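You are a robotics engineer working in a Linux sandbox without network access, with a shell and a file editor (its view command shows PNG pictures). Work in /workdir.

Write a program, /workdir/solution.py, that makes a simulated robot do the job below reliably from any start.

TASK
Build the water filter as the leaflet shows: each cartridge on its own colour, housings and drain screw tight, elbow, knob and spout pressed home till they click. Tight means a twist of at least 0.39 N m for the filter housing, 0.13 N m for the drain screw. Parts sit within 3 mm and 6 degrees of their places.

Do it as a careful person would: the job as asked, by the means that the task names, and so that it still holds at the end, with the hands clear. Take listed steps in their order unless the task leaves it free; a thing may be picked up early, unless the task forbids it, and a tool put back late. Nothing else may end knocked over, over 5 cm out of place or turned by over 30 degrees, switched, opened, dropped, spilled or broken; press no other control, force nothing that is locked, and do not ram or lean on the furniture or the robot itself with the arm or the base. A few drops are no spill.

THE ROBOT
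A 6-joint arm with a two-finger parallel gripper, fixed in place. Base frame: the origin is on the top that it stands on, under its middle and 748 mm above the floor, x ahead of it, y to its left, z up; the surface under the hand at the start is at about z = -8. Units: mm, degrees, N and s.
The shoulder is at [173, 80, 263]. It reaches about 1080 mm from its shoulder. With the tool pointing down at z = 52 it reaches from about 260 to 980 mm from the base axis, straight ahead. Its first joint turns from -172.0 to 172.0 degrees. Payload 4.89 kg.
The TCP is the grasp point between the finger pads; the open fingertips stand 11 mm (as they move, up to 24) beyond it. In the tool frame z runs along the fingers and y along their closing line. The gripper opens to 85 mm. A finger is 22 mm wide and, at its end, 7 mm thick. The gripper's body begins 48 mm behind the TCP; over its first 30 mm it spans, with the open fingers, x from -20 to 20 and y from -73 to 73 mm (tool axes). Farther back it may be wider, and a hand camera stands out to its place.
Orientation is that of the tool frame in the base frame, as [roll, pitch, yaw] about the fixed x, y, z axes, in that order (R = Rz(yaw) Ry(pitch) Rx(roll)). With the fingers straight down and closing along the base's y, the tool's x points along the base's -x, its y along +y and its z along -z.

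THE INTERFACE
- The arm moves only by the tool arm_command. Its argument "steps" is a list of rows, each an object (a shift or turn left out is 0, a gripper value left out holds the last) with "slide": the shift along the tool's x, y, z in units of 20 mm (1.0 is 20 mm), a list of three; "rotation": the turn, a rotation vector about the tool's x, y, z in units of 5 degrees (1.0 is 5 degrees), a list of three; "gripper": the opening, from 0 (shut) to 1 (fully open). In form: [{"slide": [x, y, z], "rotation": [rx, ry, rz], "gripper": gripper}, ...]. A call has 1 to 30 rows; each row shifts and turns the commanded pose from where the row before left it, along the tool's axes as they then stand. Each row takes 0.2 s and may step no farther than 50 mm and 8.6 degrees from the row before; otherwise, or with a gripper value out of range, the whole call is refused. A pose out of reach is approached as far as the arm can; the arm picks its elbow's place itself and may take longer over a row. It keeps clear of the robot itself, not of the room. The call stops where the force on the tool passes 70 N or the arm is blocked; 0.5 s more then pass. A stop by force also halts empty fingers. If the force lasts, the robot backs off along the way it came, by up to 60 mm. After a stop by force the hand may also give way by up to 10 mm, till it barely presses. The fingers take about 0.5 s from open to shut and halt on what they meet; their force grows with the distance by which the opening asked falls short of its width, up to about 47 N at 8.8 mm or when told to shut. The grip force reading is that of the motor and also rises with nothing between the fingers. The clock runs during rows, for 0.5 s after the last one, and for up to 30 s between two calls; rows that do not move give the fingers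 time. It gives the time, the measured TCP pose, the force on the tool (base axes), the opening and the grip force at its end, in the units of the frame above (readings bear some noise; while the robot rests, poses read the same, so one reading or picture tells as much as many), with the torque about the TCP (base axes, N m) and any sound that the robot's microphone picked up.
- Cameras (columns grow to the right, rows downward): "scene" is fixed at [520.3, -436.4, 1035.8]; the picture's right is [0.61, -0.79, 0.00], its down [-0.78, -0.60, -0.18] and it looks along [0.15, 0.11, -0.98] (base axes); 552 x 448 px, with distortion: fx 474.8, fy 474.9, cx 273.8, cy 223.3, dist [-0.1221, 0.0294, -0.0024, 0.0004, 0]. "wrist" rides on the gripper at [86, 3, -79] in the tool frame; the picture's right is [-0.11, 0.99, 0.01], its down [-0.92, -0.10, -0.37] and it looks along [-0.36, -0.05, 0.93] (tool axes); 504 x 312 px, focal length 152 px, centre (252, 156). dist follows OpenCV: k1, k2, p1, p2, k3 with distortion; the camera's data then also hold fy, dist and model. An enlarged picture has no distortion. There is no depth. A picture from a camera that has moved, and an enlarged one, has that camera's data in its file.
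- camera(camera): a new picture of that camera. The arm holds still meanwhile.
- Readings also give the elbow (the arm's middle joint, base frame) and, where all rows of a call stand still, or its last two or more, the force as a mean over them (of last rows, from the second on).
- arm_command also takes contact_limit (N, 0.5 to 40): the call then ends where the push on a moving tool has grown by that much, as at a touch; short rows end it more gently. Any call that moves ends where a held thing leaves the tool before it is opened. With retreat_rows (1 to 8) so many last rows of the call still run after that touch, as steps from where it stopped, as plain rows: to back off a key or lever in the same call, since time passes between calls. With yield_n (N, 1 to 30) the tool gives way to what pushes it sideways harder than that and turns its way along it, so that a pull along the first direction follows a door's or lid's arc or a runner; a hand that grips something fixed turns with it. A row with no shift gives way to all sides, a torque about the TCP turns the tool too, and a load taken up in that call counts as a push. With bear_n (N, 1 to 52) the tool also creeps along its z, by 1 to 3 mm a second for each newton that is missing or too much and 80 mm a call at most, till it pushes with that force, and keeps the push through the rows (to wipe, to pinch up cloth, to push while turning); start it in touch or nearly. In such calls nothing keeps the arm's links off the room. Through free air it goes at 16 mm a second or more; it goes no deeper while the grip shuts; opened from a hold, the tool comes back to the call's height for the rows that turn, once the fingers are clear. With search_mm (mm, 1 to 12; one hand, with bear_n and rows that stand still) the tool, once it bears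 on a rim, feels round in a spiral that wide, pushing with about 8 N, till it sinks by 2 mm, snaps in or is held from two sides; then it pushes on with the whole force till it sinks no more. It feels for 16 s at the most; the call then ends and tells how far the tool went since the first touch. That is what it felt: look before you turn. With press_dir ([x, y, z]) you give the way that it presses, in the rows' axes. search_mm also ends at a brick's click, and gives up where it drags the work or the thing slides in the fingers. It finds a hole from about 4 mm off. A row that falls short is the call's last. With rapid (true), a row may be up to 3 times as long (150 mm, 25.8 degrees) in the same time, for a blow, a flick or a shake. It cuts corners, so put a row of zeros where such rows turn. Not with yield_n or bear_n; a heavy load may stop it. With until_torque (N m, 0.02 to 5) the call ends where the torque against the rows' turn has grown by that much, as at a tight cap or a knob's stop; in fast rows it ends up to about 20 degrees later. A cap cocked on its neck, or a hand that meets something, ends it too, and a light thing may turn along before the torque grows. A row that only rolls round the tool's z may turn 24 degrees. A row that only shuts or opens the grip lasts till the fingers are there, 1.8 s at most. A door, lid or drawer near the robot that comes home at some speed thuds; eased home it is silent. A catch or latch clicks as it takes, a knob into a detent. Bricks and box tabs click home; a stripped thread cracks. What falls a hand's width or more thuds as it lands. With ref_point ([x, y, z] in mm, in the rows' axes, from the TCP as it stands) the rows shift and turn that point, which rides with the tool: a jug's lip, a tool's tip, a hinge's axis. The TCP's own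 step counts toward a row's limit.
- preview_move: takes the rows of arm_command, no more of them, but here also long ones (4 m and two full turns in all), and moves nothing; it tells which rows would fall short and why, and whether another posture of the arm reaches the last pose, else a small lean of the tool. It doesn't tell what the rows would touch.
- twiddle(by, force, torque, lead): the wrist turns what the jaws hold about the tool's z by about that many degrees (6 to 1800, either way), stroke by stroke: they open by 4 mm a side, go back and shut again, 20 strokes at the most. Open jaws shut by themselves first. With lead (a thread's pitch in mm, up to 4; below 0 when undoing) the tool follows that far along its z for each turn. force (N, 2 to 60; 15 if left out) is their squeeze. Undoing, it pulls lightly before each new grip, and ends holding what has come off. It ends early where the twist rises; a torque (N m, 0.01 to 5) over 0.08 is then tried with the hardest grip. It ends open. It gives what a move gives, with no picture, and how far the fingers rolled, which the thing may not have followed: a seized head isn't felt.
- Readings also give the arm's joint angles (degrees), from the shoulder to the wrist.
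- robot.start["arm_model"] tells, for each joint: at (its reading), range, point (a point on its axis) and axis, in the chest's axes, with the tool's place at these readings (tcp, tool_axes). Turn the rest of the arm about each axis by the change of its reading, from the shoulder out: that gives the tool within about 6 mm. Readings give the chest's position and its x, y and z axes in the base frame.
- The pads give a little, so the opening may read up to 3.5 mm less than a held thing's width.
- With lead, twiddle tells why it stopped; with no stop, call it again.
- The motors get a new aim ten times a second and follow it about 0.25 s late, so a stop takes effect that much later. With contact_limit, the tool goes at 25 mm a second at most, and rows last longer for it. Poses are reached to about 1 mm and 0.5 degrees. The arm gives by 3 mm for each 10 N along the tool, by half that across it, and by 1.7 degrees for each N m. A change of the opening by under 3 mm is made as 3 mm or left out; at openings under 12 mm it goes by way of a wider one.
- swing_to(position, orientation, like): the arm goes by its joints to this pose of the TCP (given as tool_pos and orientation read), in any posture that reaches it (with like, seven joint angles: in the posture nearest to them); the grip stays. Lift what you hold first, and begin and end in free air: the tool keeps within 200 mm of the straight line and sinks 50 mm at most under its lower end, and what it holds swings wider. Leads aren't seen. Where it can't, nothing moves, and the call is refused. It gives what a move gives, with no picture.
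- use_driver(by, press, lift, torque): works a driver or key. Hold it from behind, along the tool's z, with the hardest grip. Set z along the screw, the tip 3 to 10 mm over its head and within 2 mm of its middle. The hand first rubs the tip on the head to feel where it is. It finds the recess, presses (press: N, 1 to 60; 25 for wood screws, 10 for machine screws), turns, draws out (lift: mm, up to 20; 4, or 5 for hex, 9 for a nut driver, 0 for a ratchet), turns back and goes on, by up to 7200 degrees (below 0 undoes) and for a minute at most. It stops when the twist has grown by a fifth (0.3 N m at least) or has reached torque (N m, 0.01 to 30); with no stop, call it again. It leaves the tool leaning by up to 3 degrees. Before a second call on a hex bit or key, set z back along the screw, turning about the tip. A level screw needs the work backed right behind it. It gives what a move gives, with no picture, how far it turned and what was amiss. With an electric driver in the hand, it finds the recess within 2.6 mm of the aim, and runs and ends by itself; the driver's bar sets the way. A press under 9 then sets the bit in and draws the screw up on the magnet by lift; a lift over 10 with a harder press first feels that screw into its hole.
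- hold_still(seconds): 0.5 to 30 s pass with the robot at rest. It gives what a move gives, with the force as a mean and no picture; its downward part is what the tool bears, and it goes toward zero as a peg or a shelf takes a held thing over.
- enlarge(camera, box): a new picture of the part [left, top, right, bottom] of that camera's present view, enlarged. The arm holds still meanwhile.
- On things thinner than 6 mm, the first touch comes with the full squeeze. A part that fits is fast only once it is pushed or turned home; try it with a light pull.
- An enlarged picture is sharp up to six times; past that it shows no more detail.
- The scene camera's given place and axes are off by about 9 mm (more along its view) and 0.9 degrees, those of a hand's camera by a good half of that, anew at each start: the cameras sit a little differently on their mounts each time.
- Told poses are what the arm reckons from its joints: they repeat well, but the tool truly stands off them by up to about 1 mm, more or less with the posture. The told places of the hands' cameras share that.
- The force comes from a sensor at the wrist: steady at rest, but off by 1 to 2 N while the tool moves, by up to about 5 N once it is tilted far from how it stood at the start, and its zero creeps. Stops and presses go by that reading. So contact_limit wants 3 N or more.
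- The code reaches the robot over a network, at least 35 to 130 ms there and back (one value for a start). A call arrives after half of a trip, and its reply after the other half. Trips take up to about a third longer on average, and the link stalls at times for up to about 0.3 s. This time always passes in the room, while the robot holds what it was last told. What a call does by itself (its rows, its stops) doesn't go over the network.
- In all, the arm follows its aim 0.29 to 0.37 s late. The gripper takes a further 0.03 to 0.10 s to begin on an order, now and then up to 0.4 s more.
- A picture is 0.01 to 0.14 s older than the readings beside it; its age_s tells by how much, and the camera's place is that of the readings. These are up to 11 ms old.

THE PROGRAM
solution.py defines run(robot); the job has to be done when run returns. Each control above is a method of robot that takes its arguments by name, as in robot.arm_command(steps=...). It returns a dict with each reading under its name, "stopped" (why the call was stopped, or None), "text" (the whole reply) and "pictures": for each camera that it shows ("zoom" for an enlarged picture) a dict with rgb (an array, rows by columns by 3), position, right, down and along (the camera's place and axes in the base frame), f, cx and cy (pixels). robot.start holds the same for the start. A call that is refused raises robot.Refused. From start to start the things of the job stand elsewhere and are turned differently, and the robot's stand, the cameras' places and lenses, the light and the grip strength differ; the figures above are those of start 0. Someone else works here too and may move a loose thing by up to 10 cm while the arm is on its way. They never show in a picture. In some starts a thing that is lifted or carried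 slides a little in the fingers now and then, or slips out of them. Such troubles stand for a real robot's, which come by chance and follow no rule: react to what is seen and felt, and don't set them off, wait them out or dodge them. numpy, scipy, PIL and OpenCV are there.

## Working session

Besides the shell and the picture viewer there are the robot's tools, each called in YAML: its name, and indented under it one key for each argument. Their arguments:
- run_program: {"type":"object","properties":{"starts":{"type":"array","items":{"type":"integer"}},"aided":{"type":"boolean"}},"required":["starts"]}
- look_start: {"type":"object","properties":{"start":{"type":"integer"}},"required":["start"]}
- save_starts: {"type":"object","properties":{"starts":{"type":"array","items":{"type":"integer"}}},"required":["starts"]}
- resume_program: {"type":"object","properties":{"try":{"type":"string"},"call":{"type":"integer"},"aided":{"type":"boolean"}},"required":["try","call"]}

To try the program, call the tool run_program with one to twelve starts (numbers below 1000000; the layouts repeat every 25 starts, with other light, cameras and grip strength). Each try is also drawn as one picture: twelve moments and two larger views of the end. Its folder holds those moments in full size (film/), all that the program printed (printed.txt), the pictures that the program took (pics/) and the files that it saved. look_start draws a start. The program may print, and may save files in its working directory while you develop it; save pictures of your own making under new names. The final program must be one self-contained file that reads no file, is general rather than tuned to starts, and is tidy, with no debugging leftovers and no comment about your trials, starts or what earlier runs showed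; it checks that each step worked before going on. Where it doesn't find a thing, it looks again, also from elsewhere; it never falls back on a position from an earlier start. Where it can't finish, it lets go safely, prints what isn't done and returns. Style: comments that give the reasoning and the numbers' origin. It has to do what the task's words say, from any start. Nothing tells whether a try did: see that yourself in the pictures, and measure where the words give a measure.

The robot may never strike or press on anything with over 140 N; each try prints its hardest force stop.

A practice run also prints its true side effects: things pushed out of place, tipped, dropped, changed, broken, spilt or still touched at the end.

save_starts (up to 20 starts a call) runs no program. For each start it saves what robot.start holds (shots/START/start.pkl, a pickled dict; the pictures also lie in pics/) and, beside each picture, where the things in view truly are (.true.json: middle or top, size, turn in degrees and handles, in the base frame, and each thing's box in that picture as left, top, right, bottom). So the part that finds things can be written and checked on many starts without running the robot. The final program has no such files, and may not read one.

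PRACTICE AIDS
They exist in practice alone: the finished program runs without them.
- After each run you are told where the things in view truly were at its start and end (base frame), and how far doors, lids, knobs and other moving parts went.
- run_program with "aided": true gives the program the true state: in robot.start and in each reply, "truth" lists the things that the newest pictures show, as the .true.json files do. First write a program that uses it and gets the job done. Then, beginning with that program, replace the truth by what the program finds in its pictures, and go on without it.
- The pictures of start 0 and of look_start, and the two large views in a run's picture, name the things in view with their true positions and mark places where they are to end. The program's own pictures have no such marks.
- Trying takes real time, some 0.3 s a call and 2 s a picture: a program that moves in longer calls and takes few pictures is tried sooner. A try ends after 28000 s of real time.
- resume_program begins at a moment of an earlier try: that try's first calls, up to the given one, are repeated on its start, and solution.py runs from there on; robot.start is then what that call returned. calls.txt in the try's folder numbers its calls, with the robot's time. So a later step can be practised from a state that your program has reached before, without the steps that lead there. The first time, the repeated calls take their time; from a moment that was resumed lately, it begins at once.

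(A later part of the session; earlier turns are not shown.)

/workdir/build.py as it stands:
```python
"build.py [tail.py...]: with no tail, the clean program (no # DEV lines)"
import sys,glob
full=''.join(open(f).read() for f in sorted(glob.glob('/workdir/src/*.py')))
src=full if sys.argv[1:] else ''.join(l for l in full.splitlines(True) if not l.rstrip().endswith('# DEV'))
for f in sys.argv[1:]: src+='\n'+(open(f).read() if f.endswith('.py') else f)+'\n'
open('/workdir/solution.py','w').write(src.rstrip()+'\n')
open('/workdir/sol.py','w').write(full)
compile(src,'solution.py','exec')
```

```bash
cd /workdir && python3 build.py && python3 exp/lint.py; wc solution.py; sed -n 1,600p solution.py
```

```text
unused in red_scores {'_solids'}
unused def run
never read {'_'} undefined set()
attrs never read set()
long [] trailing [] 2576
  2575  17166 135874 solution.py
"""Builds the water filter as its leaflet shows.

The robot first looks the bench over with the hand's camera. It finds the filter base, which also
gives the kit's scale, the table's height and the camera's error, and then the loose parts, each by
fitting a model of its outline to the pictures. It then takes the leaflet's steps in their order:
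seal rings, core tubes, cartridges on the discs of their colours, housings, drain screw, elbow and
knob, spout. Each part is looked at before it is gripped, in the jaws, and in its seat; threads are
tightened by the twist at the wrist, and push fits are pressed till they are heard to click. A part
that has been moved or has slipped is sought anew.

The sections build on each other: geometry, arm, kit, vision, bench, planning, looking round, job.
"""
import collections
import contextlib
import functools
import heapq
import itertools
import operator

import cv2
import numpy as np
from scipy import ndimage
from scipy.spatial.distance import cdist
from scipy.spatial.transform import Rotation

# --------------------------------------------------------------------------------------------------
# Geometry. Lengths are in mm and angles in degrees throughout.
# --------------------------------------------------------------------------------------------------

EX, EY, UP = np.eye(3)


def unit(v):
    v = np.asarray(v, float)
    return v / np.maximum(np.linalg.norm(v, axis=-1, keepdims=True), 1e-9)


def dot(a, b):
    return np.einsum('...i,...i', a, b)


def cross(a, b):
    """As np.cross, which is slow for single vectors."""
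    return np.array([a[1] * b[2] - a[2] * b[1], a[2] * b[0] - a[0] * b[2], a[0] * b[1] - a[1] * b[0]])


def dist(a, b):
    return float(np.linalg.norm(np.subtract(a, b)))


def turn(vector):
    """The rotation matrix of a rotation vector."""
    return cv2.Rodrigues(np.radians(np.asarray(vector, float)))[0]


def turn_vector(matrix):
    return np.degrees(Rotation.from_matrix(matrix).as_rotvec())


def level(angle):
    """The level unit vector with that heading."""
    return np.array([np.cos(np.radians(angle)), np.sin(np.radians(angle)), 0.0])


def spokes(count):
    return np.array([level(360 * k / count) for k in range(count)])


def heading(v):
    return float(np.degrees(np.arctan2(v[1], v[0])))


def wrap(angle, period=360.0):
    return (angle + period / 2) % period - period / 2


def angle_between(a, b):
    return float(np.degrees(np.arccos(np.clip(unit(a) @ unit(b), -1, 1))))


def swing_onto(a, b):
    """The least rotation that takes direction a to direction b."""
    return turn(unit(cross(a, b)) * angle_between(a, b))


def across(axis):
    """Two unit vectors square to the axis and to each other."""
    u = unit(cross(axis, EX if abs(axis[0]) < 0.9 else EY))
    return u, cross(axis, u)


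class Pose:
    """A frame: its origin p, and its axes as the columns of R."""

    def __init__(self, p=(0, 0, 0), R=np.eye(3)):
        self.p, self.R = np.array(p, float), np.array(R, float)
        self.x, self.y, self.z = self.R.T

    def __matmul__(self, other):
        if isinstance(other, Pose):
            return Pose(self @ other.p, self.R @ other.R)
        return np.asarray(other) @ self.R.T + self.p

    def inverse(self):
        return Pose(-self.R.T @ self.p, self.R.T)

    def local(self, points):
        return (np.asarray(points) - self.p) @ self.R

    def shifted(self, by):
        return Pose(self.p + by, self.R)

    def turned(self, matrix, about=None):
        about = self.p if about is None else about
        return Pose(about + matrix @ (self.p - about), matrix @ self.R)

    def toward(self, other, share):
        return Pose(self.p + share * (other.p - self.p),
                    self.R @ turn(share * turn_vector(self.R.T @ other.R)))

    def angle_to(self, other):
        return float(np.degrees(np.arccos(np.clip((np.sum(self.R * other.R) - 1) / 2, -1, 1))))


# Sight lines that graze a solid by less than this pass it, so that it doesn't hide its own outline.
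GRAZE = 0.15


class Rod:
    """A cylinder or cone from a to b (points, or heights on the z axis), perhaps with a bore.

    rims tells which of its ends show as a line in a picture; a clear rod hides nothing; lobes is
    the share by which the radius swells and shrinks, eight times round; a domed rod is round at b.
    """

    def __init__(self, a, b, radius, end_radius=None, bore=0.0, rims=(0, 1), clear=False, lobes=0.0, domed=False):
        self.a, self.b = (v * UP if np.isscalar(v) else np.array(v, float) for v in (a, b))
        self.radii = np.array([radius, radius if end_radius is None else end_radius], float)
        self.bore, self.rims, self.clear, self.lobes, self.domed = bore, rims, clear, lobes, domed
        self.length, self.axis = dist(self.a, self.b), unit(self.b - self.a)
        self.middle = (self.a + self.b) / 2
        self.reach = float(np.hypot(self.length / 2, self.radii.max()))

    def placed(self, pose, scale=1.0):
        return Rod(pose @ (self.a * scale), pose @ (self.b * scale), *self.radii * scale,
                   self.bore * scale, self.rims, self.clear, self.lobes, self.domed)

    def distance(self, points):
        """How far the points are from the solid; below zero inside it."""
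        d = points - self.a
        t = d @ self.axis
        r = np.sqrt(np.maximum(dot(d, d) - t * t, 0))
        radial = r - self.radii[0] - np.diff(self.radii) * np.clip(t / self.length, 0, 1)
        if self.bore:
            radial = np.maximum(radial, self.bore - r)
        axial = np.abs(t - self.length / 2) - self.length / 2
        return (np.hypot(np.maximum(radial, 0), np.maximum(axial, 0))
                + np.minimum(np.maximum(radial, axial), 0))

    def hides(self, points, eye):
        """Which points it hides: their sight lines run between its ends, mantle and bore."""
        if self.clear:
            return np.zeros(len(points), bool)
        start, ray = points - self.a, eye - points
        height, climb = start @ self.axis, ray @ self.axis + 1e-9
        ends = (np.array([[GRAZE], [self.length - GRAZE]]) - height) / climb
        start, ray = start - np.outer(height, self.axis), ray - np.outer(climb, self.axis)
        speed = dot(ray, ray) + 1e-9
        nearest = -dot(start, ray) / speed
        miss = dot(start, start) - nearest ** 2 * speed
        outer, inner = (np.sqrt(np.maximum(radius ** 2 - miss, 0) / speed)
                        for radius in (self.radii.min() - GRAZE, self.bore and self.bore + GRAZE))
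        enter = np.maximum(np.maximum(ends.min(axis=0), nearest - outer), 0)
        leave = np.minimum(np.minimum(ends.max(axis=0), nearest + outer), 1)
        return (enter < leave) & ((enter < nearest - inner) | (leave > nearest + inner))

    def circle(self, share, radius, spacing):
        """Points round the axis at that share of the length, and their tangents."""
        u, v = across(self.axis)
        angles = np.linspace(0, 2 * np.pi, max(6, int(2 * np.pi * radius / spacing)), endpoint=False)
        angles = angles[:, None]
        out, along = np.cos(angles) * u + np.sin(angles) * v, np.cos(angles) * v - np.sin(angles) * u
        return (self.a + share * (self.b - self.a) + radius * (1 - self.lobes * np.cos(8 * angles)) * out,
                along + 8 * self.lobes * np.sin(8 * angles) * out)

    def lines(self, eye, spacing):
        """Points and tangents of its rims and of its two flanks as seen from the eye."""
        for end in self.rims:
            for radius in filter(None, (self.radii[end], self.bore)):
                yield self.circle(end, radius, spacing)
        if self.domed:
            yield Rod(self.b, eye, 0).circle(0, self.radii[1], spacing)
        height = (eye - self.a) @ self.axis
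        aside = eye - self.a - height * self.axis
        slope = (self.radii[1] - self.radii[0]) / self.length
        cosine = (self.radii[0] + slope * height) / max(np.linalg.norm(aside), 1e-6)
        # A foreshortened flank gets fewer points, so that it counts as much as it shows.
        count = round(self.length * np.linalg.norm(aside) / dist(eye, self.a) / spacing)
        if abs(cosine) < 1 and count:
            shares = (np.arange(count)[:, None] + 0.5) / count
            for sine in np.sqrt(1 - cosine ** 2) * np.array([-1, 1]):
                out = cosine * unit(aside) + sine * cross(self.axis, unit(aside))
                first, last = self.a + self.radii[0] * out, self.b + self.radii[1] * out
                yield first + shares * (last - first), np.tile(unit(last - first), (count, 1))

    def skin(self, spacing):
        """Points spread over its mantle and its end faces."""
        shares = np.linspace(0, 1, int(self.length / spacing) + 2)
        rings = [(share, np.interp(share, (0, 1), self.radii)) for share in shares]
        rings += [(end, radius) for end in self.rims
                  for radius in np.arange(self.radii[end] - spacing, self.bore, -spacing)]
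        return np.concatenate([self.circle(*ring, spacing)[0] for ring in rings])


class Box:
    """A box between two corners that are given in a frame."""

    def __init__(self, low, high, pose=Pose()):
        self.pose = Pose(pose @ (np.add(low, high) / 2), pose.R)
        self.half = np.abs(np.subtract(high, low)) / 2
        self.middle, self.reach = self.pose.p, float(np.linalg.norm(self.half))

    def placed(self, pose, scale=1.0):
        return Box(-self.half * scale, self.half * scale, pose @ Pose(self.middle * scale, self.pose.R))

    def distance(self, points):
        d = np.abs(self.pose.local(points)) - self.half
        return np.linalg.norm(np.maximum(d, 0), axis=-1) + np.minimum(d.max(axis=-1), 0)

    def hides(self, points, eye):
        start = self.pose.local(points)
        faces = (np.array([-1, 1])[:, None, None] * (self.half - GRAZE) - start) / (
            self.pose.local(eye) - start + 1e-9)
        return np.maximum(faces.min(axis=0).max(axis=1), 0) < np.minimum(faces.max(axis=0).min(axis=1), 1)


def hidden(points, eye, solids):
    """Which of the points lie behind one of the solids."""
    covered = np.zeros(len(points), bool)
    if len(points):
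        rays = unit(points - eye)
        for solid in solids:
            toward = solid.middle - eye
            if toward @ toward - max((rays @ toward).max(), 0) ** 2 < solid.reach ** 2:
                covered |= solid.hides(points, eye)
    return covered


class Shape:
    """A part's solid, made of rods, in the part's own frame."""

    def __init__(self, rods, scale=1.0):
        self.rods = [rod.placed(Pose(), scale) for rod in rods]
        self.skin = np.concatenate([rod.skin(6.0) for rod in self.rods])
        self.middle = (self.skin.min(axis=0) + self.skin.max(axis=0)) / 2
        self.reach = float(np.linalg.norm(self.skin - self.middle, axis=1).max())
        self.longest = np.eye(3)[np.ptp(self.skin, axis=0).argmax()]

    def outline(self, pose, eye, spacing):
        """Points and tangents of the lines that it shows to the eye when it stands at the pose."""
        eye = pose.local(eye)
        lines = [line for rod in self.rods for line in rod.lines(eye, spacing)]
        points, tangents = (np.concatenate(column) for column in zip(*lines))
        seen = ~hidden(points, eye, self.rods)
        return pose @ points[seen], tangents[seen] @ pose.R.T


# --------------------------------------------------------------------------------------------------
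# The arm: kinematics, its bulk, and moves along a list of poses.
# --------------------------------------------------------------------------------------------------

FULL_OPENING = 85.0
PAD_WIDTH = 22.0


class Trouble(Exception):
    """A step didn't work out; the caller looks again and tries anew."""


class Blocked(Trouble):
    """Something is in the way of the hand or the arm."""


def tool_axes(azimuth, tilt=0.0):
    """Jaws level, the camera toward azimuth; a tilt above 0 points the fingers that way too."""
    x = level(azimuth)
    return np.column_stack([x, cross(-UP, x), -UP]) @ turn(EY * tilt)


def tip_length(opening):
    """How far the fingertips stand beyond the TCP: 11 mm open and 24 shut, on links of 57 mm."""
    return float(np.sqrt(57.0 ** 2 - (opening / 2 - 5.5) ** 2) - 32.7)


def beads(a, b, radius, spacing=None):
    """A row of spheres (x, y, z, radius) from a to b."""
    count = int(dist(a, b) / (spacing or radius)) + 2
    return np.c_[np.linspace(a, b, count), np.full(count, radius)]


def carried(pose, spheres):
    return np.column_stack([pose @ spheres[:, :3], spheres[:, 3]])


class Kinematics:
    """Closed-form kinematics of the elbow-up posture that the arm starts in."""

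    def __init__(self, start):
        model = start['arm_model']
        points, side = np.array(model['point']), np.array(model['axis'][1])
        self.origin = points[0] + start['chest position']
        self.upper, self.fore = dist(points[0], points[3]), dist(points[3], points[4])
        self.shoulder_offset, self.fore_offset, self.offset = (points[[1, 4, 5]] - points[0]) @ side
        to_tcp = np.array(model['tcp']) - points[5]
        self.link, self.hand = (abs(to_tcp @ model['axis'][joint]) for joint in (5, 6))
        # The third of the seven listed joints is a dummy. The limits keep the arm off its stops
        # and off its singular postures: the straight elbow and the aligned wrist.
        self.low, self.high = np.delete(np.array(model['range']), 2, axis=0).T + [[4], [-4]]
        self.low[2], self.low[4], self.high[4] = 10.0, 18.0, 162.0

    def joints(self, pose):
        """The joint angles for a pose of the TCP, or None where it is out of reach."""
        centre = pose.p - self.hand * pose.z - self.origin
        radius = np.hypot(*centre[:2])
        if radius < 1.2 * self.offset:
            return None
        q1 = heading(centre) - np.degrees(np.arcsin(self.offset / radius))
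        out, side = level(q1), level(q1 + 90)
        pitch = np.arctan2(-pose.z @ out, -pose.z[2])
        link = np.cos(pitch) * out - np.sin(pitch) * UP
        u, z = (centre - self.link * link) @ np.c_[out, UP]
        cosine = (u * u + z * z - self.upper ** 2 - self.fore ** 2) / (2 * self.upper * self.fore)
        if abs(cosine) > 1:
            return None
        q3 = np.arccos(cosine)
        q2 = np.arctan2(u, z) - np.arctan2(self.fore * np.sin(q3), self.upper + self.fore * cosine)
        q5 = np.arccos(np.clip(pose.z @ side, -1, 1))
        q6 = np.arctan2(pose.y @ link, -pose.x @ link)
        q = np.r_[q1, np.degrees([q2, q3, q2 + q3 - pitch, q5, q6])]
        return q if np.all((q >= self.low) & (q <= self.high)) else None

    def chain(self, q):
        """The elbow, the three points of the wrist, and the pose of the TCP."""
        out, side = level(q[0]), level(q[0] + 90)
        a, b, pitch = np.radians([q[1], q[1] + q[2], q[1] + q[2] - q[3]])
        elbow = self.origin + self.fore_offset * side + self.upper * (np.sin(a) * out + np.cos(a) * UP)
        first = elbow + self.fore * (np.sin(b) * out + np.cos(b) * UP)
        second = first + (self.offset - self.fore_offset) * side
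        link = np.cos(pitch) * out - np.sin(pitch) * UP
        third = second + self.link * link
        z = turn(-link * q[4]) @ side
        R = np.column_stack([-link, cross(link, z), z]) @ turn(UP * q[5])
        return (elbow, first, second, third), Pose(third + self.hand * z, R)

    def bulk(self, q):
        """Forearm and wrist as spheres, and upper arm and forearm as rods for the hand to avoid."""
        (elbow, first, second, third), pose = self.chain(q)
        side = level(q[0] + 90)
        # Each wrist housing juts out behind its joint.
        spheres = [beads(elbow, first, 48), beads(first - 20 * side, second, 48, 30),
                   beads(second - 25 * unit(third - second), third, 48, 30),
                   beads(third - 25 * pose.z, third, 48, 30)]
        upper = self.origin + self.shoulder_offset * side, elbow + (self.shoulder_offset - self.fore_offset) * side
        return np.concatenate(spheres), [Rod(*upper, 65), Rod(elbow, first, 50)]


@functools.lru_cache
def hand_spheres(opening, lens):
    """The hand as spheres in the tool frame, as measured in pictures of it from two sides."""
    half, tip = opening / 2, tip_length(opening)
    finger = [beads((x, half + 3.5, tip - 3.5), (x, half + 3.5, tip - 36), 3.8, 5) for x in (-7.5, 0, 7.5)]
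    finger += [beads((0, half + 8, tip - 13), (0, half + 8, tip - 40), 7)]
    for x in (-7, 7):
        finger += [beads((x, half + 9, tip - 47), (x, half + 26, tip - 50), 8.5),
                   beads((x, half + 26, tip - 50), (x, 58 + opening / 10, -68 - opening / 4), 8.5),
                   beads((1.6 * x, half + 9, tip - 47), (1.6 * x, 13, -80), 8)]
    finger = np.concatenate(finger)
    camera = lens.p - 16 * lens.z
    return np.concatenate([
        finger, finger * (1, -1, 1, 1),
        beads((0, -12, -70), (0, 12, -70), 22, 12), beads((0, -24, -88), (0, 24, -88), 23, 16),
        beads((0, 0, -128), (0, 0, -220), 42, 20), beads((-38, 0, -102), (-38, 0, -110), 26),
        beads(camera - 5 * lens.x, camera + 5 * lens.x, 22), beads(camera, (38, 0, -122), 14)])


def row_between(here, there):
    """The row of a command that leads from one pose to the other."""
    return {'slide': (here.local(there.p) / 20).round(6).tolist(),
            'rotation': (turn_vector(here.R.T @ there.R) / 5).round(6).tolist()}


class Arm:
    """Moves the robot and keeps its latest readings."""

    def __init__(self, robot):
        self.robot = robot
        self.kinematics, self.previews = Kinematics(robot.start), {}
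        self.heard, self.zero, self.zero_torque = '', 0.0, np.zeros(3)
        self.read(robot.start)
        # Rows add up from the commanded pose, which under load is not the measured one.
        self.aim = self.pose

    def read(self, reply):
        self.pose = Pose(reply['tool_pos'],
                         Rotation.from_euler('xyz', reply['orientation'], degrees=True).as_matrix())
        self.q = np.delete(np.array(reply['joint angles'], float), 2)
        self.force = np.array(reply['contact_force'], float)
        self.torque = np.array(reply['wrist_torque'], float)
        self.opening = reply['grip_width']
        self.squeeze = reply['grasp_force']
        self.stopped = reply['stopped'] or 'out of reach' in reply['text'] and 'the arm fell short'
        self.heard += str(reply.get('heard', ''))

    def command(self, rows, **options):
        try:
            self.read(self.robot.arm_command(steps=rows, **options))
        except self.robot.Refused as refusal:
            raise Trouble(f'the move was refused: {refusal}') from refusal

    def gets_along(self, poses):
        """Whether the arm can go through the poses without meeting the robot's body; the robot is asked."""
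        way = [self.pose] + poses[::-(len(poses) // 30 + 1)][::-1]
        return 'fall short' not in self.robot.preview_move(steps=list(map(row_between, way, way[1:])))['text']

    def can_reach(self, pose):
        """The same for one pose. It is in doubt only if the arm is turned far round, leans back or is folded up."""
        q = self.kinematics.joints(pose)
        if q is None or abs(q[0]) < 95 and q[1] > -10 and q[2] < 139:
            return q is not None
        posture = tuple(np.round(q / (4, 6, 3, 12, 12, 30)))
        if posture not in self.previews:
            way = [self.kinematics.chain(joints)[1] for joints in np.linspace(self.q, q, 13)]
            self.previews[posture] = self.gets_along(way)
        return self.previews[posture]

    def unloaded(self):
        """In free air the tool is where it was told to be."""
        self.aim = self.pose

    def trim(self):
        """In free air, before a touch: have the next move make up for the arm's miss, as far as that repeats."""
        self.aim = self.aim.toward(self.pose, 0.6)
        # The force reads off by up to 5 N, according to how the tool is tilted.
        self.zero, self.zero_torque = float(np.clip(self.force[2], -6, 6)), self.torque

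    def follow(self, goals, step=40.0, swing=7.0, **options):
        """Go straight from pose to pose, by at most step and swing a row. False if stopped.

        A number among the poses sets the opening.
        """
        rows, way = [], [self.aim]
        for goal in goals:
            start = way[-1]
            if not isinstance(goal, Pose):
                rows.append({'gripper': float(np.clip(goal / FULL_OPENING, 0, 1))})
                way.append(start)
                continue
            count = max(1, int(np.ceil(max(dist(start.p, goal.p) / step, start.angle_to(goal) / swing) - 1e-3)))
            for k in range(count):
                way.append(start.toward(goal, (k + 1) / count))
                rows.append(row_between(*way[-2:]))
        for first in range(0, len(rows), 30):
            leg = way[first:first + 31]
            self.command(rows[first:first + 30], **options)
            self.aim = leg[-1]
            if self.stopped:
                # A stop leaves the commanded pose on the path, as far along as the tool got.
                fine = [a.toward(b, share) for a, b in zip(leg, leg[1:]) for share in np.linspace(0, 1, 21)]
                self.aim = min(fine, key=lambda at: dist(at.p, self.pose.p) + at.angle_to(self.pose))
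                return False
        return True

    def shift(self, by, **options):
        return self.follow([self.aim.shifted(by)], **options)

    def screwing(self, angle, advance=0.0):
        """Poses that roll the tool on by that angle, and advance it along its z."""
        shares = np.linspace(0, 1, 2 + int(abs(angle) / 120))[1:]
        return [self.aim @ Pose(share * advance * UP, turn(share * angle * UP)) for share in shares]

    def grip(self, opening):
        self.follow([opening, self.aim])

    def rest(self):
        """Stand still for a moment: only then do force and torque read true."""
        self.command([{}, {}])

    def wait(self, seconds):
        self.read(self.robot.hold_still(seconds=seconds))

    def bear(self, force):
        """Press straight down. Giving way to the sides keeps the arm's flexing from dragging the base."""
        force = min(max(force + self.zero, 1), 52)
        self.command([{}] * 4, bear_n=force, press_dir=(-self.pose.R[2]).tolist(), yield_n=2)
        self.unloaded()


# --------------------------------------------------------------------------------------------------
# The kit. Its sizes were measured in close pictures and are given for a base plate 240 mm long;
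# the whole kit scales with the plate, which is measured anew each time.
# --------------------------------------------------------------------------------------------------

PLATE = Box((-120, -60, 0), (120, 60, 26.6))
PLATE_TOP, DISC_TOP, PORT_TOP, BOSS_TOP = 26.6, 37.2, 38.1, 42.0
BOSS_PITCH, BOSS_RADIUS = 76.0, 22.4
BOSSES = [np.array([x, 23.73, 0]) for x in (0, -BOSS_PITCH, BOSS_PITCH)]
PORTS = [np.array([x, -39.69, 0]) for x in (-100, -38, 38, 100)]
BOSS_RODS = [Rod(PLATE_TOP, BOSS_TOP, 22.0, bore=19.1, rims=(1,)),
             Rod(DISC_TOP - 0.4, DISC_TOP, 16.8, bore=10.0, rims=(1,))]
PORT_RODS = [Rod(PLATE_TOP, PORT_TOP, 9.45, rims=(1,))]
BASE_RODS = ([rod.placed(Pose(at)) for at in BOSSES for rod in BOSS_RODS]
             + [rod.placed(Pose(at)) for at in PORTS for rod in PORT_RODS])
BOSS_CORES = [Rod(PLATE_TOP, DISC_TOP - 0.5, 19.1, bore=6.5).placed(Pose(at)) for at in BOSSES]

# The rings wait on a ridge, the tubes and the spout in a rack; heights are over the table.
RIDGE_TOP = 10.6
RACK = Box((-113, -57, 0), (113, 57, 15.3))
RACK_TUBES = np.array([(x, -36.5, 3.3) for x in (-93, -31, 31)])
RACK_SPOUT = np.array([93.5, 0, 6.0])

# A leaflet is a board that leans back, with a scale of its own.
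BOARD_WIDTH, BOARD_HEIGHT, BOARD_LEAN = 389.0, 279.0, 30.0

# The fingertips reach this far beyond the point at which a part is gripped.
GRIP_DEPTH = 8.0


def lying(height, roll=0.0):
    """A part's pose on its side, its axis along x at that height."""
    return Pose(height * UP, turn(EY * 90) @ turn(UP * roll))


def tipped(height, angle):
    """A part's pose when tipped over by that angle, its foot at that height."""
    return Pose(height * UP, turn(EY * angle))


class Kind:
    """A kind of part, in its own frame: z up its axis from its foot.

    tone: how it stands out in a picture, at the height and radius that core gives.
    rests: its poses on a flat top, the usual ones first.
    grips: (x, z, width, closing) for the point between the pads and their closing line, None where
    any across the axis will do; the better ones first.
    heights: of its foot over the table where it meets its seat, where it comes to rest in it, and
    when it is home; then by how much it may seem to stand higher than that and still be in its seat.
    period: the turn about z after which it looks the same, 0 if it is round.
    """

    def __init__(self, name, rods, tone, core, rests, grips, heights, period=0, two_ended=False):
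        self.name, self.rods, self.tone, self.core = name, rods, tone, core
        self.rests, self.grips, self.period, self.two_ended = rests, grips, period, two_ended
        self.entry, self.rest, self.home, self.slack = heights


def cartridge(colour, tone):
    return Kind(colour + ' cartridge', [Rod(0, 81.5, 18, bore=6.8)], tone, (78, 10), [Pose(), lying(18)],
                [(0, 70, 36, None), (0, 58, 36, None)], (TUBE_TOP, 38.1, 38.1, 3), two_ended=True)


TUBE_TOP = PLATE_TOP + 95
PUSH_FIT = (PORT_TOP, 29.6, 27.6, 4)
HOOK = [(22.2 - 22.2 * np.cos(a), 0, 100.9 + 22.2 * np.sin(a)) for a in np.linspace(0, np.pi, 9)]

# A ring is pinched by its wall, with the very tips: deeper down it wedges on the inner pad's corners.
# That finger can't pass the boss, so the ring falls the last bit.
RING = Kind('seal ring', [Rod(1.05, 3.45, 26.2, bore=22.8)], 'red', (2.3, 24.5), [Pose()],
            [(23.6, GRIP_DEPTH + 0.6, 5.2, EX)], (BOSS_TOP, BOSS_TOP + 1, PLATE_TOP, 3), two_ended=True)
TUBE = Kind('core tube', [Rod(0, 95, 6.05, bore=3.75)], None, (48, 0), [Pose(), lying(6)],
            [(0, 82, 12.2, None), (0, 66, 12.2, None)], (DISC_TOP, PLATE_TOP, PLATE_TOP, 5), two_ended=True)
CARTRIDGES = [cartridge('white', 'light'), cartridge('black', 'dark'), cartridge('orange', 'yellow')]
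HOUSING = Kind('housing', [Rod(0, 12.5, 26.3, bore=23.4), Rod(12.5, 92, 25.4, rims=(), clear=True),
                           Rod(92, 96.7, 25.4, 19, rims=(), clear=True), Rod(96.7, 108.4, 16.3),
                           Rod(108.4, 110, 16.3, 13, rims=(), clear=True)],
               'light', (103, 5), [Pose(), lying(25.8), tipped(110, 180)],
               [(0, 108.5, 33.2, None), (0, 76, 50.6, None), (0, 55, 50.6, None)], (TUBE_TOP, 39.3, 31.5, 7))
SCREW = Kind('drain screw', [Rod(0, 10.1, 4.5, rims=(0,)), Rod(10.1, 22.2, 10)], 'yellow', (16, 3),
             [Pose(), lying(10), tipped(2.7, 56), tipped(23, 180)],
             [(0, 22, 19.8, None), (0, 17, 19.8, None), (0, 11, 19.8, None), (0, 11.3, 22.6, UP)],
             (PORT_TOP, 35, 27.6, 4))
KNOB = Kind('knob', [Rod(0, 10.9, 4.5, rims=(0,)), Rod(10.9, 24.8, 12, lobes=0.05),
                     Rod(24.8, 27.2, 12, 10.2, rims=(1,), lobes=0.05)], 'dark', (18, 3),
            [Pose(), lying(12.2), tipped(2.6, 51), tipped(27.2, 180)],
            [(0, 22, 24.7, EX), (0, 13.6, 24.7, EX), (0, 13.6, 27.2, UP)], PUSH_FIT, period=45)
# On its side the elbow rolls by 6 degrees, till its outlet touches the table.
ELBOW = Kind('elbow', [Rod(0, 10.2, 4.5, rims=(0,)), Rod(10.2, 31, 8.1, rims=(0,)), Rod(31, 33.6, 8.1, 5.4),
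                       Rod((0, 0, 24.5), (18.9, 0, 24.5), 6.3, rims=(1,))], 'light', (23, 2),
             [lying(7.7, 84), lying(7.7, -84), tipped(2, 48), tipped(33.6, 180), tipped(18.9, 90), Pose()],
             [(5.4, 24.5, 28.5, EX), (0, 24.5, 16.2, EY), (5.4, 17, 28.5, EX), (2, 16.8, 33.6, UP)],
             PUSH_FIT, period=360)
SPOUT = Kind('spout', [Rod(0, 10, 4.5, rims=(0,)), Rod(10, 35, 7.9), Rod(35, 100.9, 4.25, rims=())]
             + [Rod(a, b, 4.25, rims=(), domed=True) for a, b in zip(HOOK, HOOK[1:])]
             + [Rod(HOOK[-1], (44.4, 0, 91), 4.25, rims=(1,))], None, (60, 0),
             [lying(7, 86), lying(7, -86)],
             [(0, 100, 8.5, EY), (0, 82, 8.5, None), (0, 62, 8.5, None)], PUSH_FIT, period=360)


# --------------------------------------------------------------------------------------------------
# Vision. Light, colours and exposure vary, so parts are told by their outlines and by how they
# stand out from what is round them, never by a fixed colour.
```

```bash
cd /workdir && grep -n "^# Job\|^class Fitter\|^class Scout" solution.py; sed -n 2035,2330p solution.py
```

```text
1794:class Scout:
2049:class Fitter(Scout):
THREADS = {HOUSING: (3.0, 0.5), SCREW: (1.75, 0.26)}
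PUSH_FITS = (ELBOW, KNOB, SPOUT)


@contextlib.contextmanager
def blaming(part, tool):
    """If the hand gets blocked meanwhile, the part is next gripped another way than at that pose of the tool."""
    try:
        yield
    except Blocked:
        part.failed_grasps.append(tool)
        raise


class Fitter(Scout):
    """Takes the parts to the base one by one and makes them fast."""

    def come_down(self, way):
        """Follow the way to its last pose, slowly enough to stop at a touch."""
        arm, goal = self.arm, way[-1]
        arm.unloaded()
        if arm.follow(way[:-1] + [goal.shifted(8 * unit(way[-2].p - goal.p))], contact_limit=8):
            arm.trim()
            arm.follow([goal], step=3, contact_limit=6)
        if arm.stopped and dist(arm.pose.p, goal.p) > 3:
            raise Blocked('something is in the way')

    def reach_for(self, part, tool, opening):
        """Bring the hand to a pose at the part, following the part if it is a little off."""
        planner, planned = self.planner, part.pose
        way = planner.way_out(tool, opening, Obstacles(self.bench.obstacles()), planner.hover(part, planned))[1]
        with blaming(part, tool):
            self.travel(way[-1])
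        # Where it lies, the spout mirrors the table and hardly shows.
        least = FAINT if part.kind is SPOUT and planned.z[2] < 0.9 else LIKELY
        if (self.sight_base() if part.seated else self.glance(part, least=least)) is False:
            raise Trouble('it is not where it was')
        if part.seated and part.kind in (SCREW, ELBOW, KNOB):
            self.glance(part, (1, 1, 0.3, 0.1, 0.1, 3))
        motion = part.pose @ planned.inverse()
        if abs(planned.z[2]) > 0.9 and part.kind.period < 360:
            motion = Pose(part.middle - planned @ part.shape.middle)
        if dist(motion @ tool.p, tool.p) > 6:
            raise Trouble('it has shifted')
        self.arm.grip(opening)
        with blaming(part, tool):
            self.come_down([motion @ pose for pose in way[::-1]])

    def take_hold(self, part, grasp):
        """Grip the part, and see how it sits in the jaws."""
        arm, bench, kind = self.arm, self.bench, part.kind
        flip = part.pose.inverse() @ grasp.tool @ grasp.hold
        self.reach_for(part, grasp.tool, grasp.opening)
        if kind is RING:
            # The tips have to come within 2 mm of its underside, about as closely as their height is known.
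            # So they go deeper after a miss, and on a flat top, where a miss would jam them, till they touch.
            deeper = 5 if part.middle[2] < bench.floor_at(part.middle) + 4 else 1.2 * len(part.failed_grasps)
            if deeper:
                arm.shift(-deeper * UP, step=1, contact_limit=3)
        arm.grip(0)
        part.pose = part.pose @ flip
        # Level jaws don't tilt what stands straight, nor a round part that lies flat.
        steep = abs(part.pose.z[2])
        lean = 0.7 if steep > 0.999 and kind is not SPOUT or steep < 0.04 and kind.period < 360 else 3
        slide = 0.8 if part.seated else 3
        # The pads give by up to 3.5 mm. While the part still rests on something its height is
        # known, so one view places it.
        if arm.stopped or abs(arm.opening - grasp.width) > 3.5 or (
                self.glance(part, (slide, slide, 0.4, lean, lean, 8), FAINT) is False and not part.seated):
            part.failed_grasps.append(grasp.tool)
            arm.grip(grasp.width + 6)
            raise Trouble('the jaws missed it')
        bench.held, bench.hold, part.tamps = part, arm.pose.inverse() @ part.pose, 0

    def lift(self, by):
        """Lift the held part free. No part weighs over 2 N, so a harder pull means that it is caught."""
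        arm, part, start = self.arm, self.bench.held, self.arm.pose
        arm.shift(by * UP, contact_limit=6 if self.has_entered(part) else 12)
        self.keep_track()
        # The rack is loose and weighs only 4 N, but it hangs far to one side.
        laden = (part.kind in (TUBE, SPOUT) and arm.force[2] < arm.zero - 2.2
                 and dist(arm.torque, arm.zero_torque) > 0.14)
        if laden:
            arm.follow([start], step=3, contact_limit=12)
        if laden or arm.stopped and dist(arm.pose.p, start.p) < by - LIFT / 2:
            part.stuck = part.kind in THREADS and self.has_entered(part)
            part.failed_grasps.append(start)
            arm.bear(1)
            self.keep_track()
            self.bench.held = None
            raise Trouble("it doesn't come up")

    def carry(self, *poses, **options):
        """Move the held part straight through the poses. False if that was stopped."""
        done = self.arm.follow([pose @ self.bench.hold.inverse() for pose in poses], **options)
        self.keep_track()
        return done

    def insert(self, part, goal):
        """Carry the held part over its seat and lower it into it, to the goal pose."""
        arm, bench, planner = self.arm, self.bench, self.planner
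        on_base, depth = bench.base.inverse() @ goal, part.scale * (part.kind.entry - part.kind.rest)
        for _ in range(4):
            above = (bench.base @ on_base).shifted((depth + LIFT) * UP) @ bench.hold.inverse()
            self.travel(above)
            self.sight_hold()
            if not self.sight_seat(part):
                continue
            goal = bench.base @ on_base
            tool = goal @ bench.hold.inverse()
            if planner.least_gap(tool, planner.body(arm.opening + RELEASE), Obstacles(bench.obstacles(part))) < -2.5:
                raise Trouble('held like this, it leaves the hand no room')
            if dist(tool.p[:2], above.p[:2]) < 10 and tool.angle_to(above) < 5:
                if self.lower(part, goal, depth):
                    return
                self.withdraw(part)
        raise Trouble("it won't go into its seat")

    def withdraw(self, part):
        """Lift the held part straight out of its seat; moved aside any sooner, it would drag the base along."""
        self.lift(self.bench.seat(part, part.kind.entry).p[2] + LIFT - part.pose.p[2])
        # Where it has jammed on the part under it, that may have come up with it.
        if part.under and not self.locate(part.under):
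            raise Trouble('the part under it has come out')

    def lower(self, part, goal, depth):
        """Lower the held part to the goal, feeling for the way where it catches. False if it stays caught."""
        arm, kind = self.arm, part.kind
        # A push fit stops short: at a knock it would click home, whichever way it faces.
        end = 1 if kind in PUSH_FITS else -kind.slack - 1
        # A housing that rests on the rim of its boss sinks when it is let go, or when it is turned.
        near_enough = kind.slack * (2 if kind is HOUSING else 1)

        def left():
            self.keep_track()
            return part.pose.p[2] - goal.p[2]

        for height in (12, 7, 3):
            arm.trim()
            if not self.carry(goal.shifted((depth + height) * UP), contact_limit=6):
                break
        for _ in range(3):
            # At 10 mm/s the arm's lag adds only some 10 N to a touch; down a tube it may go faster.
            for height, step in [(depth - 5, 2), (12, 5)] * int(depth > 20) + [(end, 2)]:
                if height < left() and not arm.shift((height - left()) * UP, step=step, contact_limit=4):
                    break
            caught = left()
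            if caught < 2.5 or kind is RING:
                break
            if kind not in PUSH_FITS:
                arm.bear(7)
                arm.bear(1)
            if left() < near_enough or left() > caught - 2 and not self.feel_round():
                break
        return left() < near_enough

    def feel_round(self):
        """Slide the held part in widening circles over the edge that it has caught on. True if it sinks."""
        arm, caught = self.arm, self.arm.pose.p[2]
        # Only the arm's spring pushes, with 13 N, so the part can't shoot home when it slips in.
        low = arm.aim.shifted((caught - arm.aim.p[2] - 4) * UP)
        for offset in np.concatenate([1.5 * ring * spokes(4 * ring + 1) for ring in range(5)]):
            arm.follow([low.shifted(offset)], step=2)
            if arm.pose.p[2] < caught - 2:
                break
        arm.shift((arm.pose.p - arm.aim.p) * UP)
        return arm.pose.p[2] < caught - 1.5

    def set_down(self, goal):
        """Carry the held part to a pose on the table and lower it till it touches."""
        part = self.bench.held
        self.travel(goal.shifted(LIFT * UP) @ self.bench.hold.inverse())
        self.sight_hold()
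        self.arm.trim()
        self.carry(goal.shifted(10 * UP), goal.shifted(-8 * UP), step=2, contact_limit=4)
        part.pose = part.pose.shifted((goal.p - part.pose.p) * UP)

    def let_go(self, part, opening):
        """Open the jaws that far and take the hand up and away from the part."""
        arm, planner = self.arm, self.planner
        held, width = self.bench.held, arm.opening
        arm.grip(min(opening, FULL_OPENING))
        arm.unloaded()
        self.bench.held = None
        if held and held.kind is RING:
            self.shed(held, (arm.opening - width) / 2)
        height = planner.hover(part, part.pose) if part.pose else CLUTTER
        cost, way = planner.way_out(arm.pose, opening, Obstacles(self.bench.obstacles()), height)
        arm.follow(way[1:] + [FULL_OPENING], **({'contact_limit': 12} if cost == np.inf else {}))

    def shed(self, ring, stroke):
        """See that the ring has left the jaws, each of which has just opened by that stroke.

        The pinch may have wedged it on the inner pad's corners, so firmly that wiping it off would
        push the base away. It creeps off them in a minute or two, and is kept over its place till then.
        """
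        arm, hold = self.arm, self.bench.hold
        stroke = stroke * np.sign(hold.p[1]) * EY
        # From this high, a ring that has come along is told from one that has stayed.
        arm.shift(8 * UP)
        over, hold = arm.aim @ Pose(-stroke), hold.shifted(stroke)
        for _ in range(40):
            hold = self.clinging(ring, hold)
            if not hold:
                break
            arm.follow([over])
            arm.wait(10)

    def transfer(self, part, move):
        """Make one move with the part, into its seat or aside."""
        self.take_hold(part, move.grasp)
        if part.kind is SPOUT and part.pose.z[2] > 0.98:
            # It leans in its hole; drawn out askew, it would wedge there and take the rack along.
            self.arm.unloaded()
            self.carry(part.pose.turned(swing_onto(part.pose.z, UP)))
        if self.has_entered(part):
            self.withdraw(part)
        else:
            self.lift(LIFT)
        with blaming(part, move.grasp.tool):
            if self.over_seat(part, move.goal):
                self.insert(part, move.goal)
            else:
                self.set_down(move.goal)
        self.let_go(part, self.arm.opening + RELEASE)

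    def nudge(self, part):
        """Push a part out of a spot where the jaws can't get round it."""
        arm = self.arm
        tool, push = self.planner.nudge(part)
        self.reach_for(part, tool, 0)
        start = arm.pose
        arm.shift(push, contact_limit=5)
        # The tips come down some 7 mm short of it.
        part.pose = part.pose.shifted(max(dist(arm.pose.p, start.p) - 7, 0) * unit(push))
        arm.shift(-5 * unit(push))
        self.let_go(part, 0)

    def over_seat(self, part, pose, within=10):
        return part.at is not None and pose is not None and dist(pose.p[:2], self.bench.seat(part, 0).p[:2]) < within

    def has_entered(self, part):
        return self.over_seat(part, part.pose, 30) and part.pose.p[2] < self.bench.seat(part, part.kind.entry).p[2] + 5

    def locate(self, part):
        """See where the part is, and whether that is in its seat and the right way round."""
        bench, kind = self.bench, part.kind

        def settle():
            height = kind.home if part.fast or kind is RING else kind.rest
            # Till it has clicked, the weight of its hook makes the spout lean as far as its port allows.
            lean = 2.7 * (kind is SPOUT and not part.fast)
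            part.pose = Pose(bench.on_base(part.at, height), turn(UP * heading(part.pose.x))) @ tipped(0, lean)

        expected = self.over_seat(part, part.pose, 30) and abs(part.pose.z[2]) > 0.8
        # Once in its seat a part can't get aside without rising, so a few mm that way are the base's error.
        play = 7 if part.seated else 3
        if expected:
            settle()
        # From one side, a ring that hangs askew differs little from one that lies flat and shows all its outline.
        if not (expected and self.glance(part, SEATED, 0.85 if kind is RING else LIKELY) and self.sits(part)):
            if expected:
                # Work on the part may have dragged the base.
                self.sight_base()
                settle()
            if part.fast or part.stuck:
                part.pose = max((part.pose, LIKELY), self.inspect(part), key=share_of)[0]
            else:
                part.seated = False
                if not self.find(part):
                    raise Trouble('it is nowhere to be seen')
                bench.push_walls_back()
                if self.over_seat(part, part.pose, 15) and not self.sits(part):
                    # Seen end on, the base's heading comes out up to 3 degrees off, so this side has its say too.
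                    self.sight_base()
        part.seated = part.fast or part.stuck or part.at is not None and self.sits(part, play)
        if part.seated:
            part.proud = part.middle[2] - (bench.seat(part, kind.home) @ part.shape.middle)[2]
            if kind is not RING:
                settle()
        return part.seated

    def sits(self, part, play=3):
        """Whether the part's pose is that in its seat, give or take the play to the side."""
        kind, seat = part.kind, self.bench.seat(part, part.kind.home if part.fast else part.kind.rest)
        off = seat.local(part.middle) - part.shape.middle
        lean = angle_between(part.pose.z * np.sign(part.pose.z[2]) if kind.two_ended else part.pose.z, UP)
        yaw = wrap(heading(seat.R.T @ part.pose.x), kind.period) if kind.period else 0
        if kind is RING:
            # Round its boss a ring can't lean by over 17 degrees. If it does, or if tamping doesn't lay it
            # flat, one side is hooked inside the rim.
            return np.hypot(*off[:2]) < max(play, 5) and lean < max(18 - 3 * part.tamps, 10)
        foot = off if kind.two_ended else seat.local(part.pose.p)
        # The spout is set upright and turned true when it is pressed home.
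        true = lean < 10 and abs(yaw) < 20 if kind is SPOUT else lean < 6 and abs(yaw) < 3.5
        return np.hypot(*foot[:2]) < play and off[2] < kind.slack and true
```

```bash
cd /workdir && sed -n 2330,2575p solution.py
```

```text
        return np.hypot(*foot[:2]) < play and off[2] < kind.slack and true

    def tamp(self, part):
        """Push a ring that hangs on its boss down, with a fingertip on either side of the boss."""
        arm, bench = self.arm, self.bench
        opening = 2 * BOSS_RADIUS * bench.scale + 2.5
        tips = bench.on_base(part.at, PLATE_TOP + 5)
        poses = self.planner.rolls(tips + tip_length(opening) * UP, opening, Obstacles(bench.obstacles(part)))
        # The jaws close along the ring's slope, so that one finger meets its highest point.
        tool = max(poses, key=lambda pose: abs(pose.y @ unit(part.pose.z * (1, 1, 0))) - pose.angle_to(arm.pose) / 900)
        self.reach_for(part, tool.shifted(28 * UP), opening)
        arm.shift(-30 * UP, step=3, contact_limit=13)
        part.tamps += 1
        arm.shift(3 * UP)
        self.let_go(part, opening + 3)

    def screw_down(self, part):
        """Turn the part down its thread stroke by stroke, and tighten it."""
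        arm, bench, kind = self.arm, self.bench, part.kind
        pitch, twist = THREADS[kind]
        _, height, width, _ = kind.grips[0]
        width, opening = width * part.scale, width * part.scale + 8
        lowest = bench.on_base(part.at, kind.home + height - GRIP_DEPTH) + tip_length(width) * UP
        poses = self.planner.rolls(lowest, opening, Obstacles(bench.obstacles(part)))
        stroke = 5 * (len(poses) - 1)
        if stroke < 15:
            raise Trouble('no room to turn it')
        self.reach_for(part, poses[0].shifted(part.scale * (kind.rest - kind.home) * UP), opening)
        first, idle = arm.q[5], arm.torque[2]

        def regrip(closed):
            arm.unloaded()
            back = arm.screwing(first - arm.q[5])[:-1] + [Pose(arm.pose.p, poses[0].R)] * 2
            arm.follow([opening] + back + [closed], swing=22)

        # A light grip slips at the thread's end, before the base turns or the thread strips.
        light, needed, turned = width - 1.8, 360 * part.scale * (kind.rest - kind.home) / pitch, 0.0
        arm.grip(light)
        # On the part even this grip presses with some 15 N.
        if arm.squeeze < 3:
            raise Trouble('the jaws missed it')
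        for _ in range(int(2 * needed / stroke) + 3):
            advance = min(pitch * stroke / 360, arm.pose.p[2] - lowest[2])
            if kind is HOUSING and turned + stroke > 0.7 * needed:
                # Near the end the hand goes slowly, and leans with 5 N so that the base doesn't turn along.
                arm.shift(-(advance + 1.5) * UP)
                arm.follow(arm.screwing(stroke) + [arm.screwing(stroke, -1.5)[-1]], swing=5, until_torque=twist / 3)
            else:
                arm.follow(arm.screwing(stroke, advance), swing=15, until_torque=twist / 3)
            turned += arm.q[5] - first
            if arm.stopped or arm.torque[2] > idle + twist / 3:
                regrip(0)
                part.fast = self.tighten(twist, idle, min(0.7 * stroke, 30))
                if part.fast:
                    break
            regrip(light)
        self.let_go(part, opening)

    def tighten(self, twist, idle, room):
        """Turn on in small steps, by room at most, till the twist that is read between them is that far over idle."""
        arm = self.arm
        # The base is loose. Leaning on the part with 70 N for each N m holds it; the arm gives 3 mm for 10 N,
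        # and more where it reaches far.
        for _ in range(3):
            missing = 70 * twist - arm.force[2]
            if missing > 3:
                arm.shift(-0.3 * missing * UP, step=4)
        # The arm also gives 1.7 degrees for each N m, so at a hard stop a step adds 2.4 times the twist at most.
        step = 4 * twist
        for _ in range(int(room / step)):
            arm.follow(arm.screwing(step))
            if arm.torque[2] > idle + twist:
                break
        tight = arm.torque[2] > idle + twist
        arm.shift((arm.pose.p - arm.aim.p) * UP)
        return tight

    def press_home(self, part):
        """Press the part down till it clicks: the spout by its pipe, the others with the shut fingertips."""
        arm, planner, others = self.arm, self.planner, self.bench.obstacles(part)
        if part.kind is SPOUT:
            grasp = next(planner.picks(part, part.pose, planner.grasps(part, part.pose, SPOUT.grips[:1]), others), None)
            if grasp is None:
                raise Trouble('no way to grip it')
            self.take_hold(part, grasp)
            # It is set upright and turned true first.
            arm.unloaded()
            self.carry(self.bench.seat(part, SPOUT.rest))
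        else:
            poses = planner.rolls(part.pose @ ((2 * part.shape.middle[2] + tip_length(0)) * UP), 0, Obstacles(others))
            self.reach_for(part, poses[len(poses) // 2].shifted(5 * UP), 0)
            arm.shift(-10 * UP, step=2, contact_limit=4)
        # A push fit takes up to 49 N; the last pushes add to the 52 N that bearing gives at most.
        start = arm.pose
        for force in (10, 25, 40, 52, 52, None, None, None):
            if force:
                arm.bear(force)
            else:
                arm.shift(-1.5 * UP)
            part.fast = 'snap' in arm.heard or 'click' in arm.heard
            if part.fast or dist(arm.pose.p, start.p) > 10:
                break
        arm.bear(1)
        self.let_go(part, arm.opening + STRADDLE * (part.kind is SPOUT))

    def recover(self, part, trouble):
        """Free the hand, and see how things stand now."""
        arm, bench = self.arm, self.bench
        arm.rest()
        by_seat = self.over_seat(part, arm.pose, 120)
        if bench.held and arm.opening > 2 and not self.has_entered(part):
            try:
                self.set_down(self.planner.way_to_unload(part, Grasp(arm.pose, arm.pose @ bench.hold, arm.opening)))
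            except Blocked:
                self.carry(part.pose.shifted(-400 * UP), contact_limit=4)
        if arm.opening < FULL_OPENING - 3 or isinstance(trouble, Blocked):
            self.let_go(part, arm.opening + RELEASE)
        if isinstance(trouble, Blocked):
            near = [other for other in bench.parts if other is not part and other.pose and not other.seated
                    and dist(other.middle[:2], arm.pose.p[:2]) < 200]
            self.sight_base()
            for other in near:
                self.find(other)
        self.locate(part)
        # In the mishap, the part that it is to cover may have been knocked out.
        if by_seat and part.under and not self.has_entered(part):
            self.locate(part.under)

    def work_on(self, part, step):
        """Repeat the step, which tells when there is no more to do, and get over any trouble. False if it fails."""
        trouble, troubles = None, []
        for _ in range(20):
            try:
                if trouble or not part.pose:
                    self.recover(part, trouble)
                    trouble = None
                if step(part):
                    return True
                self.locate(part)
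            except Trouble as new:
                print(f'{part.kind.name}: {new}')
                trouble = new
                troubles.append(str(new))
                if troubles.count(str(new)) == 5:
                    break
        return False

    def install(self, part):
        """Do the next thing that the part needs. True if it is home and needs nothing more."""
        kind = part.kind
        if part.under and not part.under.seated:
            if not self.work_on(part.under, self.install):
                raise Trouble('the part under it is missing')
        elif not part.seated:
            self.arm.heard = ''
            move = self.planner.next_move(part)
            if move:
                self.transfer(part, move)
            else:
                self.make_room(part)
        elif kind in THREADS and not part.fast:
            self.screw_down(part)
        elif kind in PUSH_FITS and not part.fast:
            self.press_home(part)
        elif kind is RING and part.proud > 1.5:
            self.tamp(part)
        else:
            return part.proud < min(kind.slack, 5)
        return False

    def confirm(self, part):
        """Look again at a part that is about to be covered, and put it right if need be."""
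        self.locate(part)
        return self.install(part)

    def move_aside(self, part, needed):
        """Bring the part to a roomy spot, if that is needed and can be done."""
        def step(_):
            moves = self.planner.moves_aside(part) if needed(part) else []
            if moves:
                self.transfer(part, moves[0])
            return not moves

        self.work_on(part, step)

    def make_room(self, part):
        """Free a part that the jaws can't get at: move its neighbour aside, or else push it out."""
        blocks = functools.partial(self.planner.blocks, part=part)
        for other in filter(blocks, self.bench.parts):
            self.move_aside(other, blocks)
            if not blocks(other):
                return
        self.nudge(part)

    def steps(self):
        """The leaflet's steps: each kind of part, its place on the base and its heading there."""
        bench = self.bench
        # The hand mostly comes from the robot's side, so the farthest boss is served first.
        order = np.argsort([-np.linalg.norm(bench.on_base(at, 0)) for at in BOSSES])
        return [(row[boss], BOSSES[boss], 0) for row in ([RING] * 3, [TUBE] * 3, bench.discs, [HOUSING] * 3)
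                for boss in order] + FITTINGS

    def build(self):
        """Take the steps in their order, giving the kind of each part when it is home."""
        bench, steps, topmost = self.bench, self.steps(), {}
        for number, (kind, at, facing) in enumerate(steps):
            loose = [part for part in bench.parts if part.at is None]
            # While only the rings are on, the hand still gets at what lies close by the base.
            for part in loose if number == 3 else ():
                if part.kind not in (TUBE, SPOUT):
                    self.move_aside(part, self.planner.hemmed_in)
            part = min((part for part in loose if part.kind is kind), key=self.planner.pick_cost)
            part.at, part.facing, part.under = at, facing, topmost.get(tuple(at))
            topmost[tuple(at)] = part
            ready = part.under is None or self.work_on(part.under, self.confirm)
            if not (ready and self.work_on(part, self.install)):
                raise Trouble(f"the {kind.name} can't be fitted")
            yield kind

    def stand_back(self):
        """Set down what may still be held, and take the open hand well clear."""
        arm, part = self.arm, self.bench.held
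        arm.unloaded()
        try:
            if part:
                arm.shift(-400 * UP, contact_limit=4)
                part.pose = arm.pose @ self.bench.hold
                self.let_go(part, arm.opening + RELEASE)
            bearing = heading(arm.pose.p)
            self.travel(Pose(520 * level(bearing) + OVERVIEW_HEIGHT * UP, tool_axes(bearing + 180)))
        except Trouble as trouble:
            print(f'The hand stays where it is: {trouble}')


def run(robot):
    fitter = Fitter(robot)
    left = [kind for kind, count in KIT for _ in range(count)]
    try:
        fitter.survey()
        for kind in fitter.build():
            left.remove(kind)
    except Exception as error:
        # Whatever has ended the work, the hand still has to let go and clear out.
        print(f'The work ends here: {error!r}')
    fitter.stand_back()
    print('Not fitted: ' + ', '.join(kind.name for kind in left) if left else 'The water filter is built.')
```

```bash
cd /workdir && cp solution.py tmp/clean_067.py && rm -rf tmp/src_067 && cp -r src tmp/src_067
```

```text
(no output)
```

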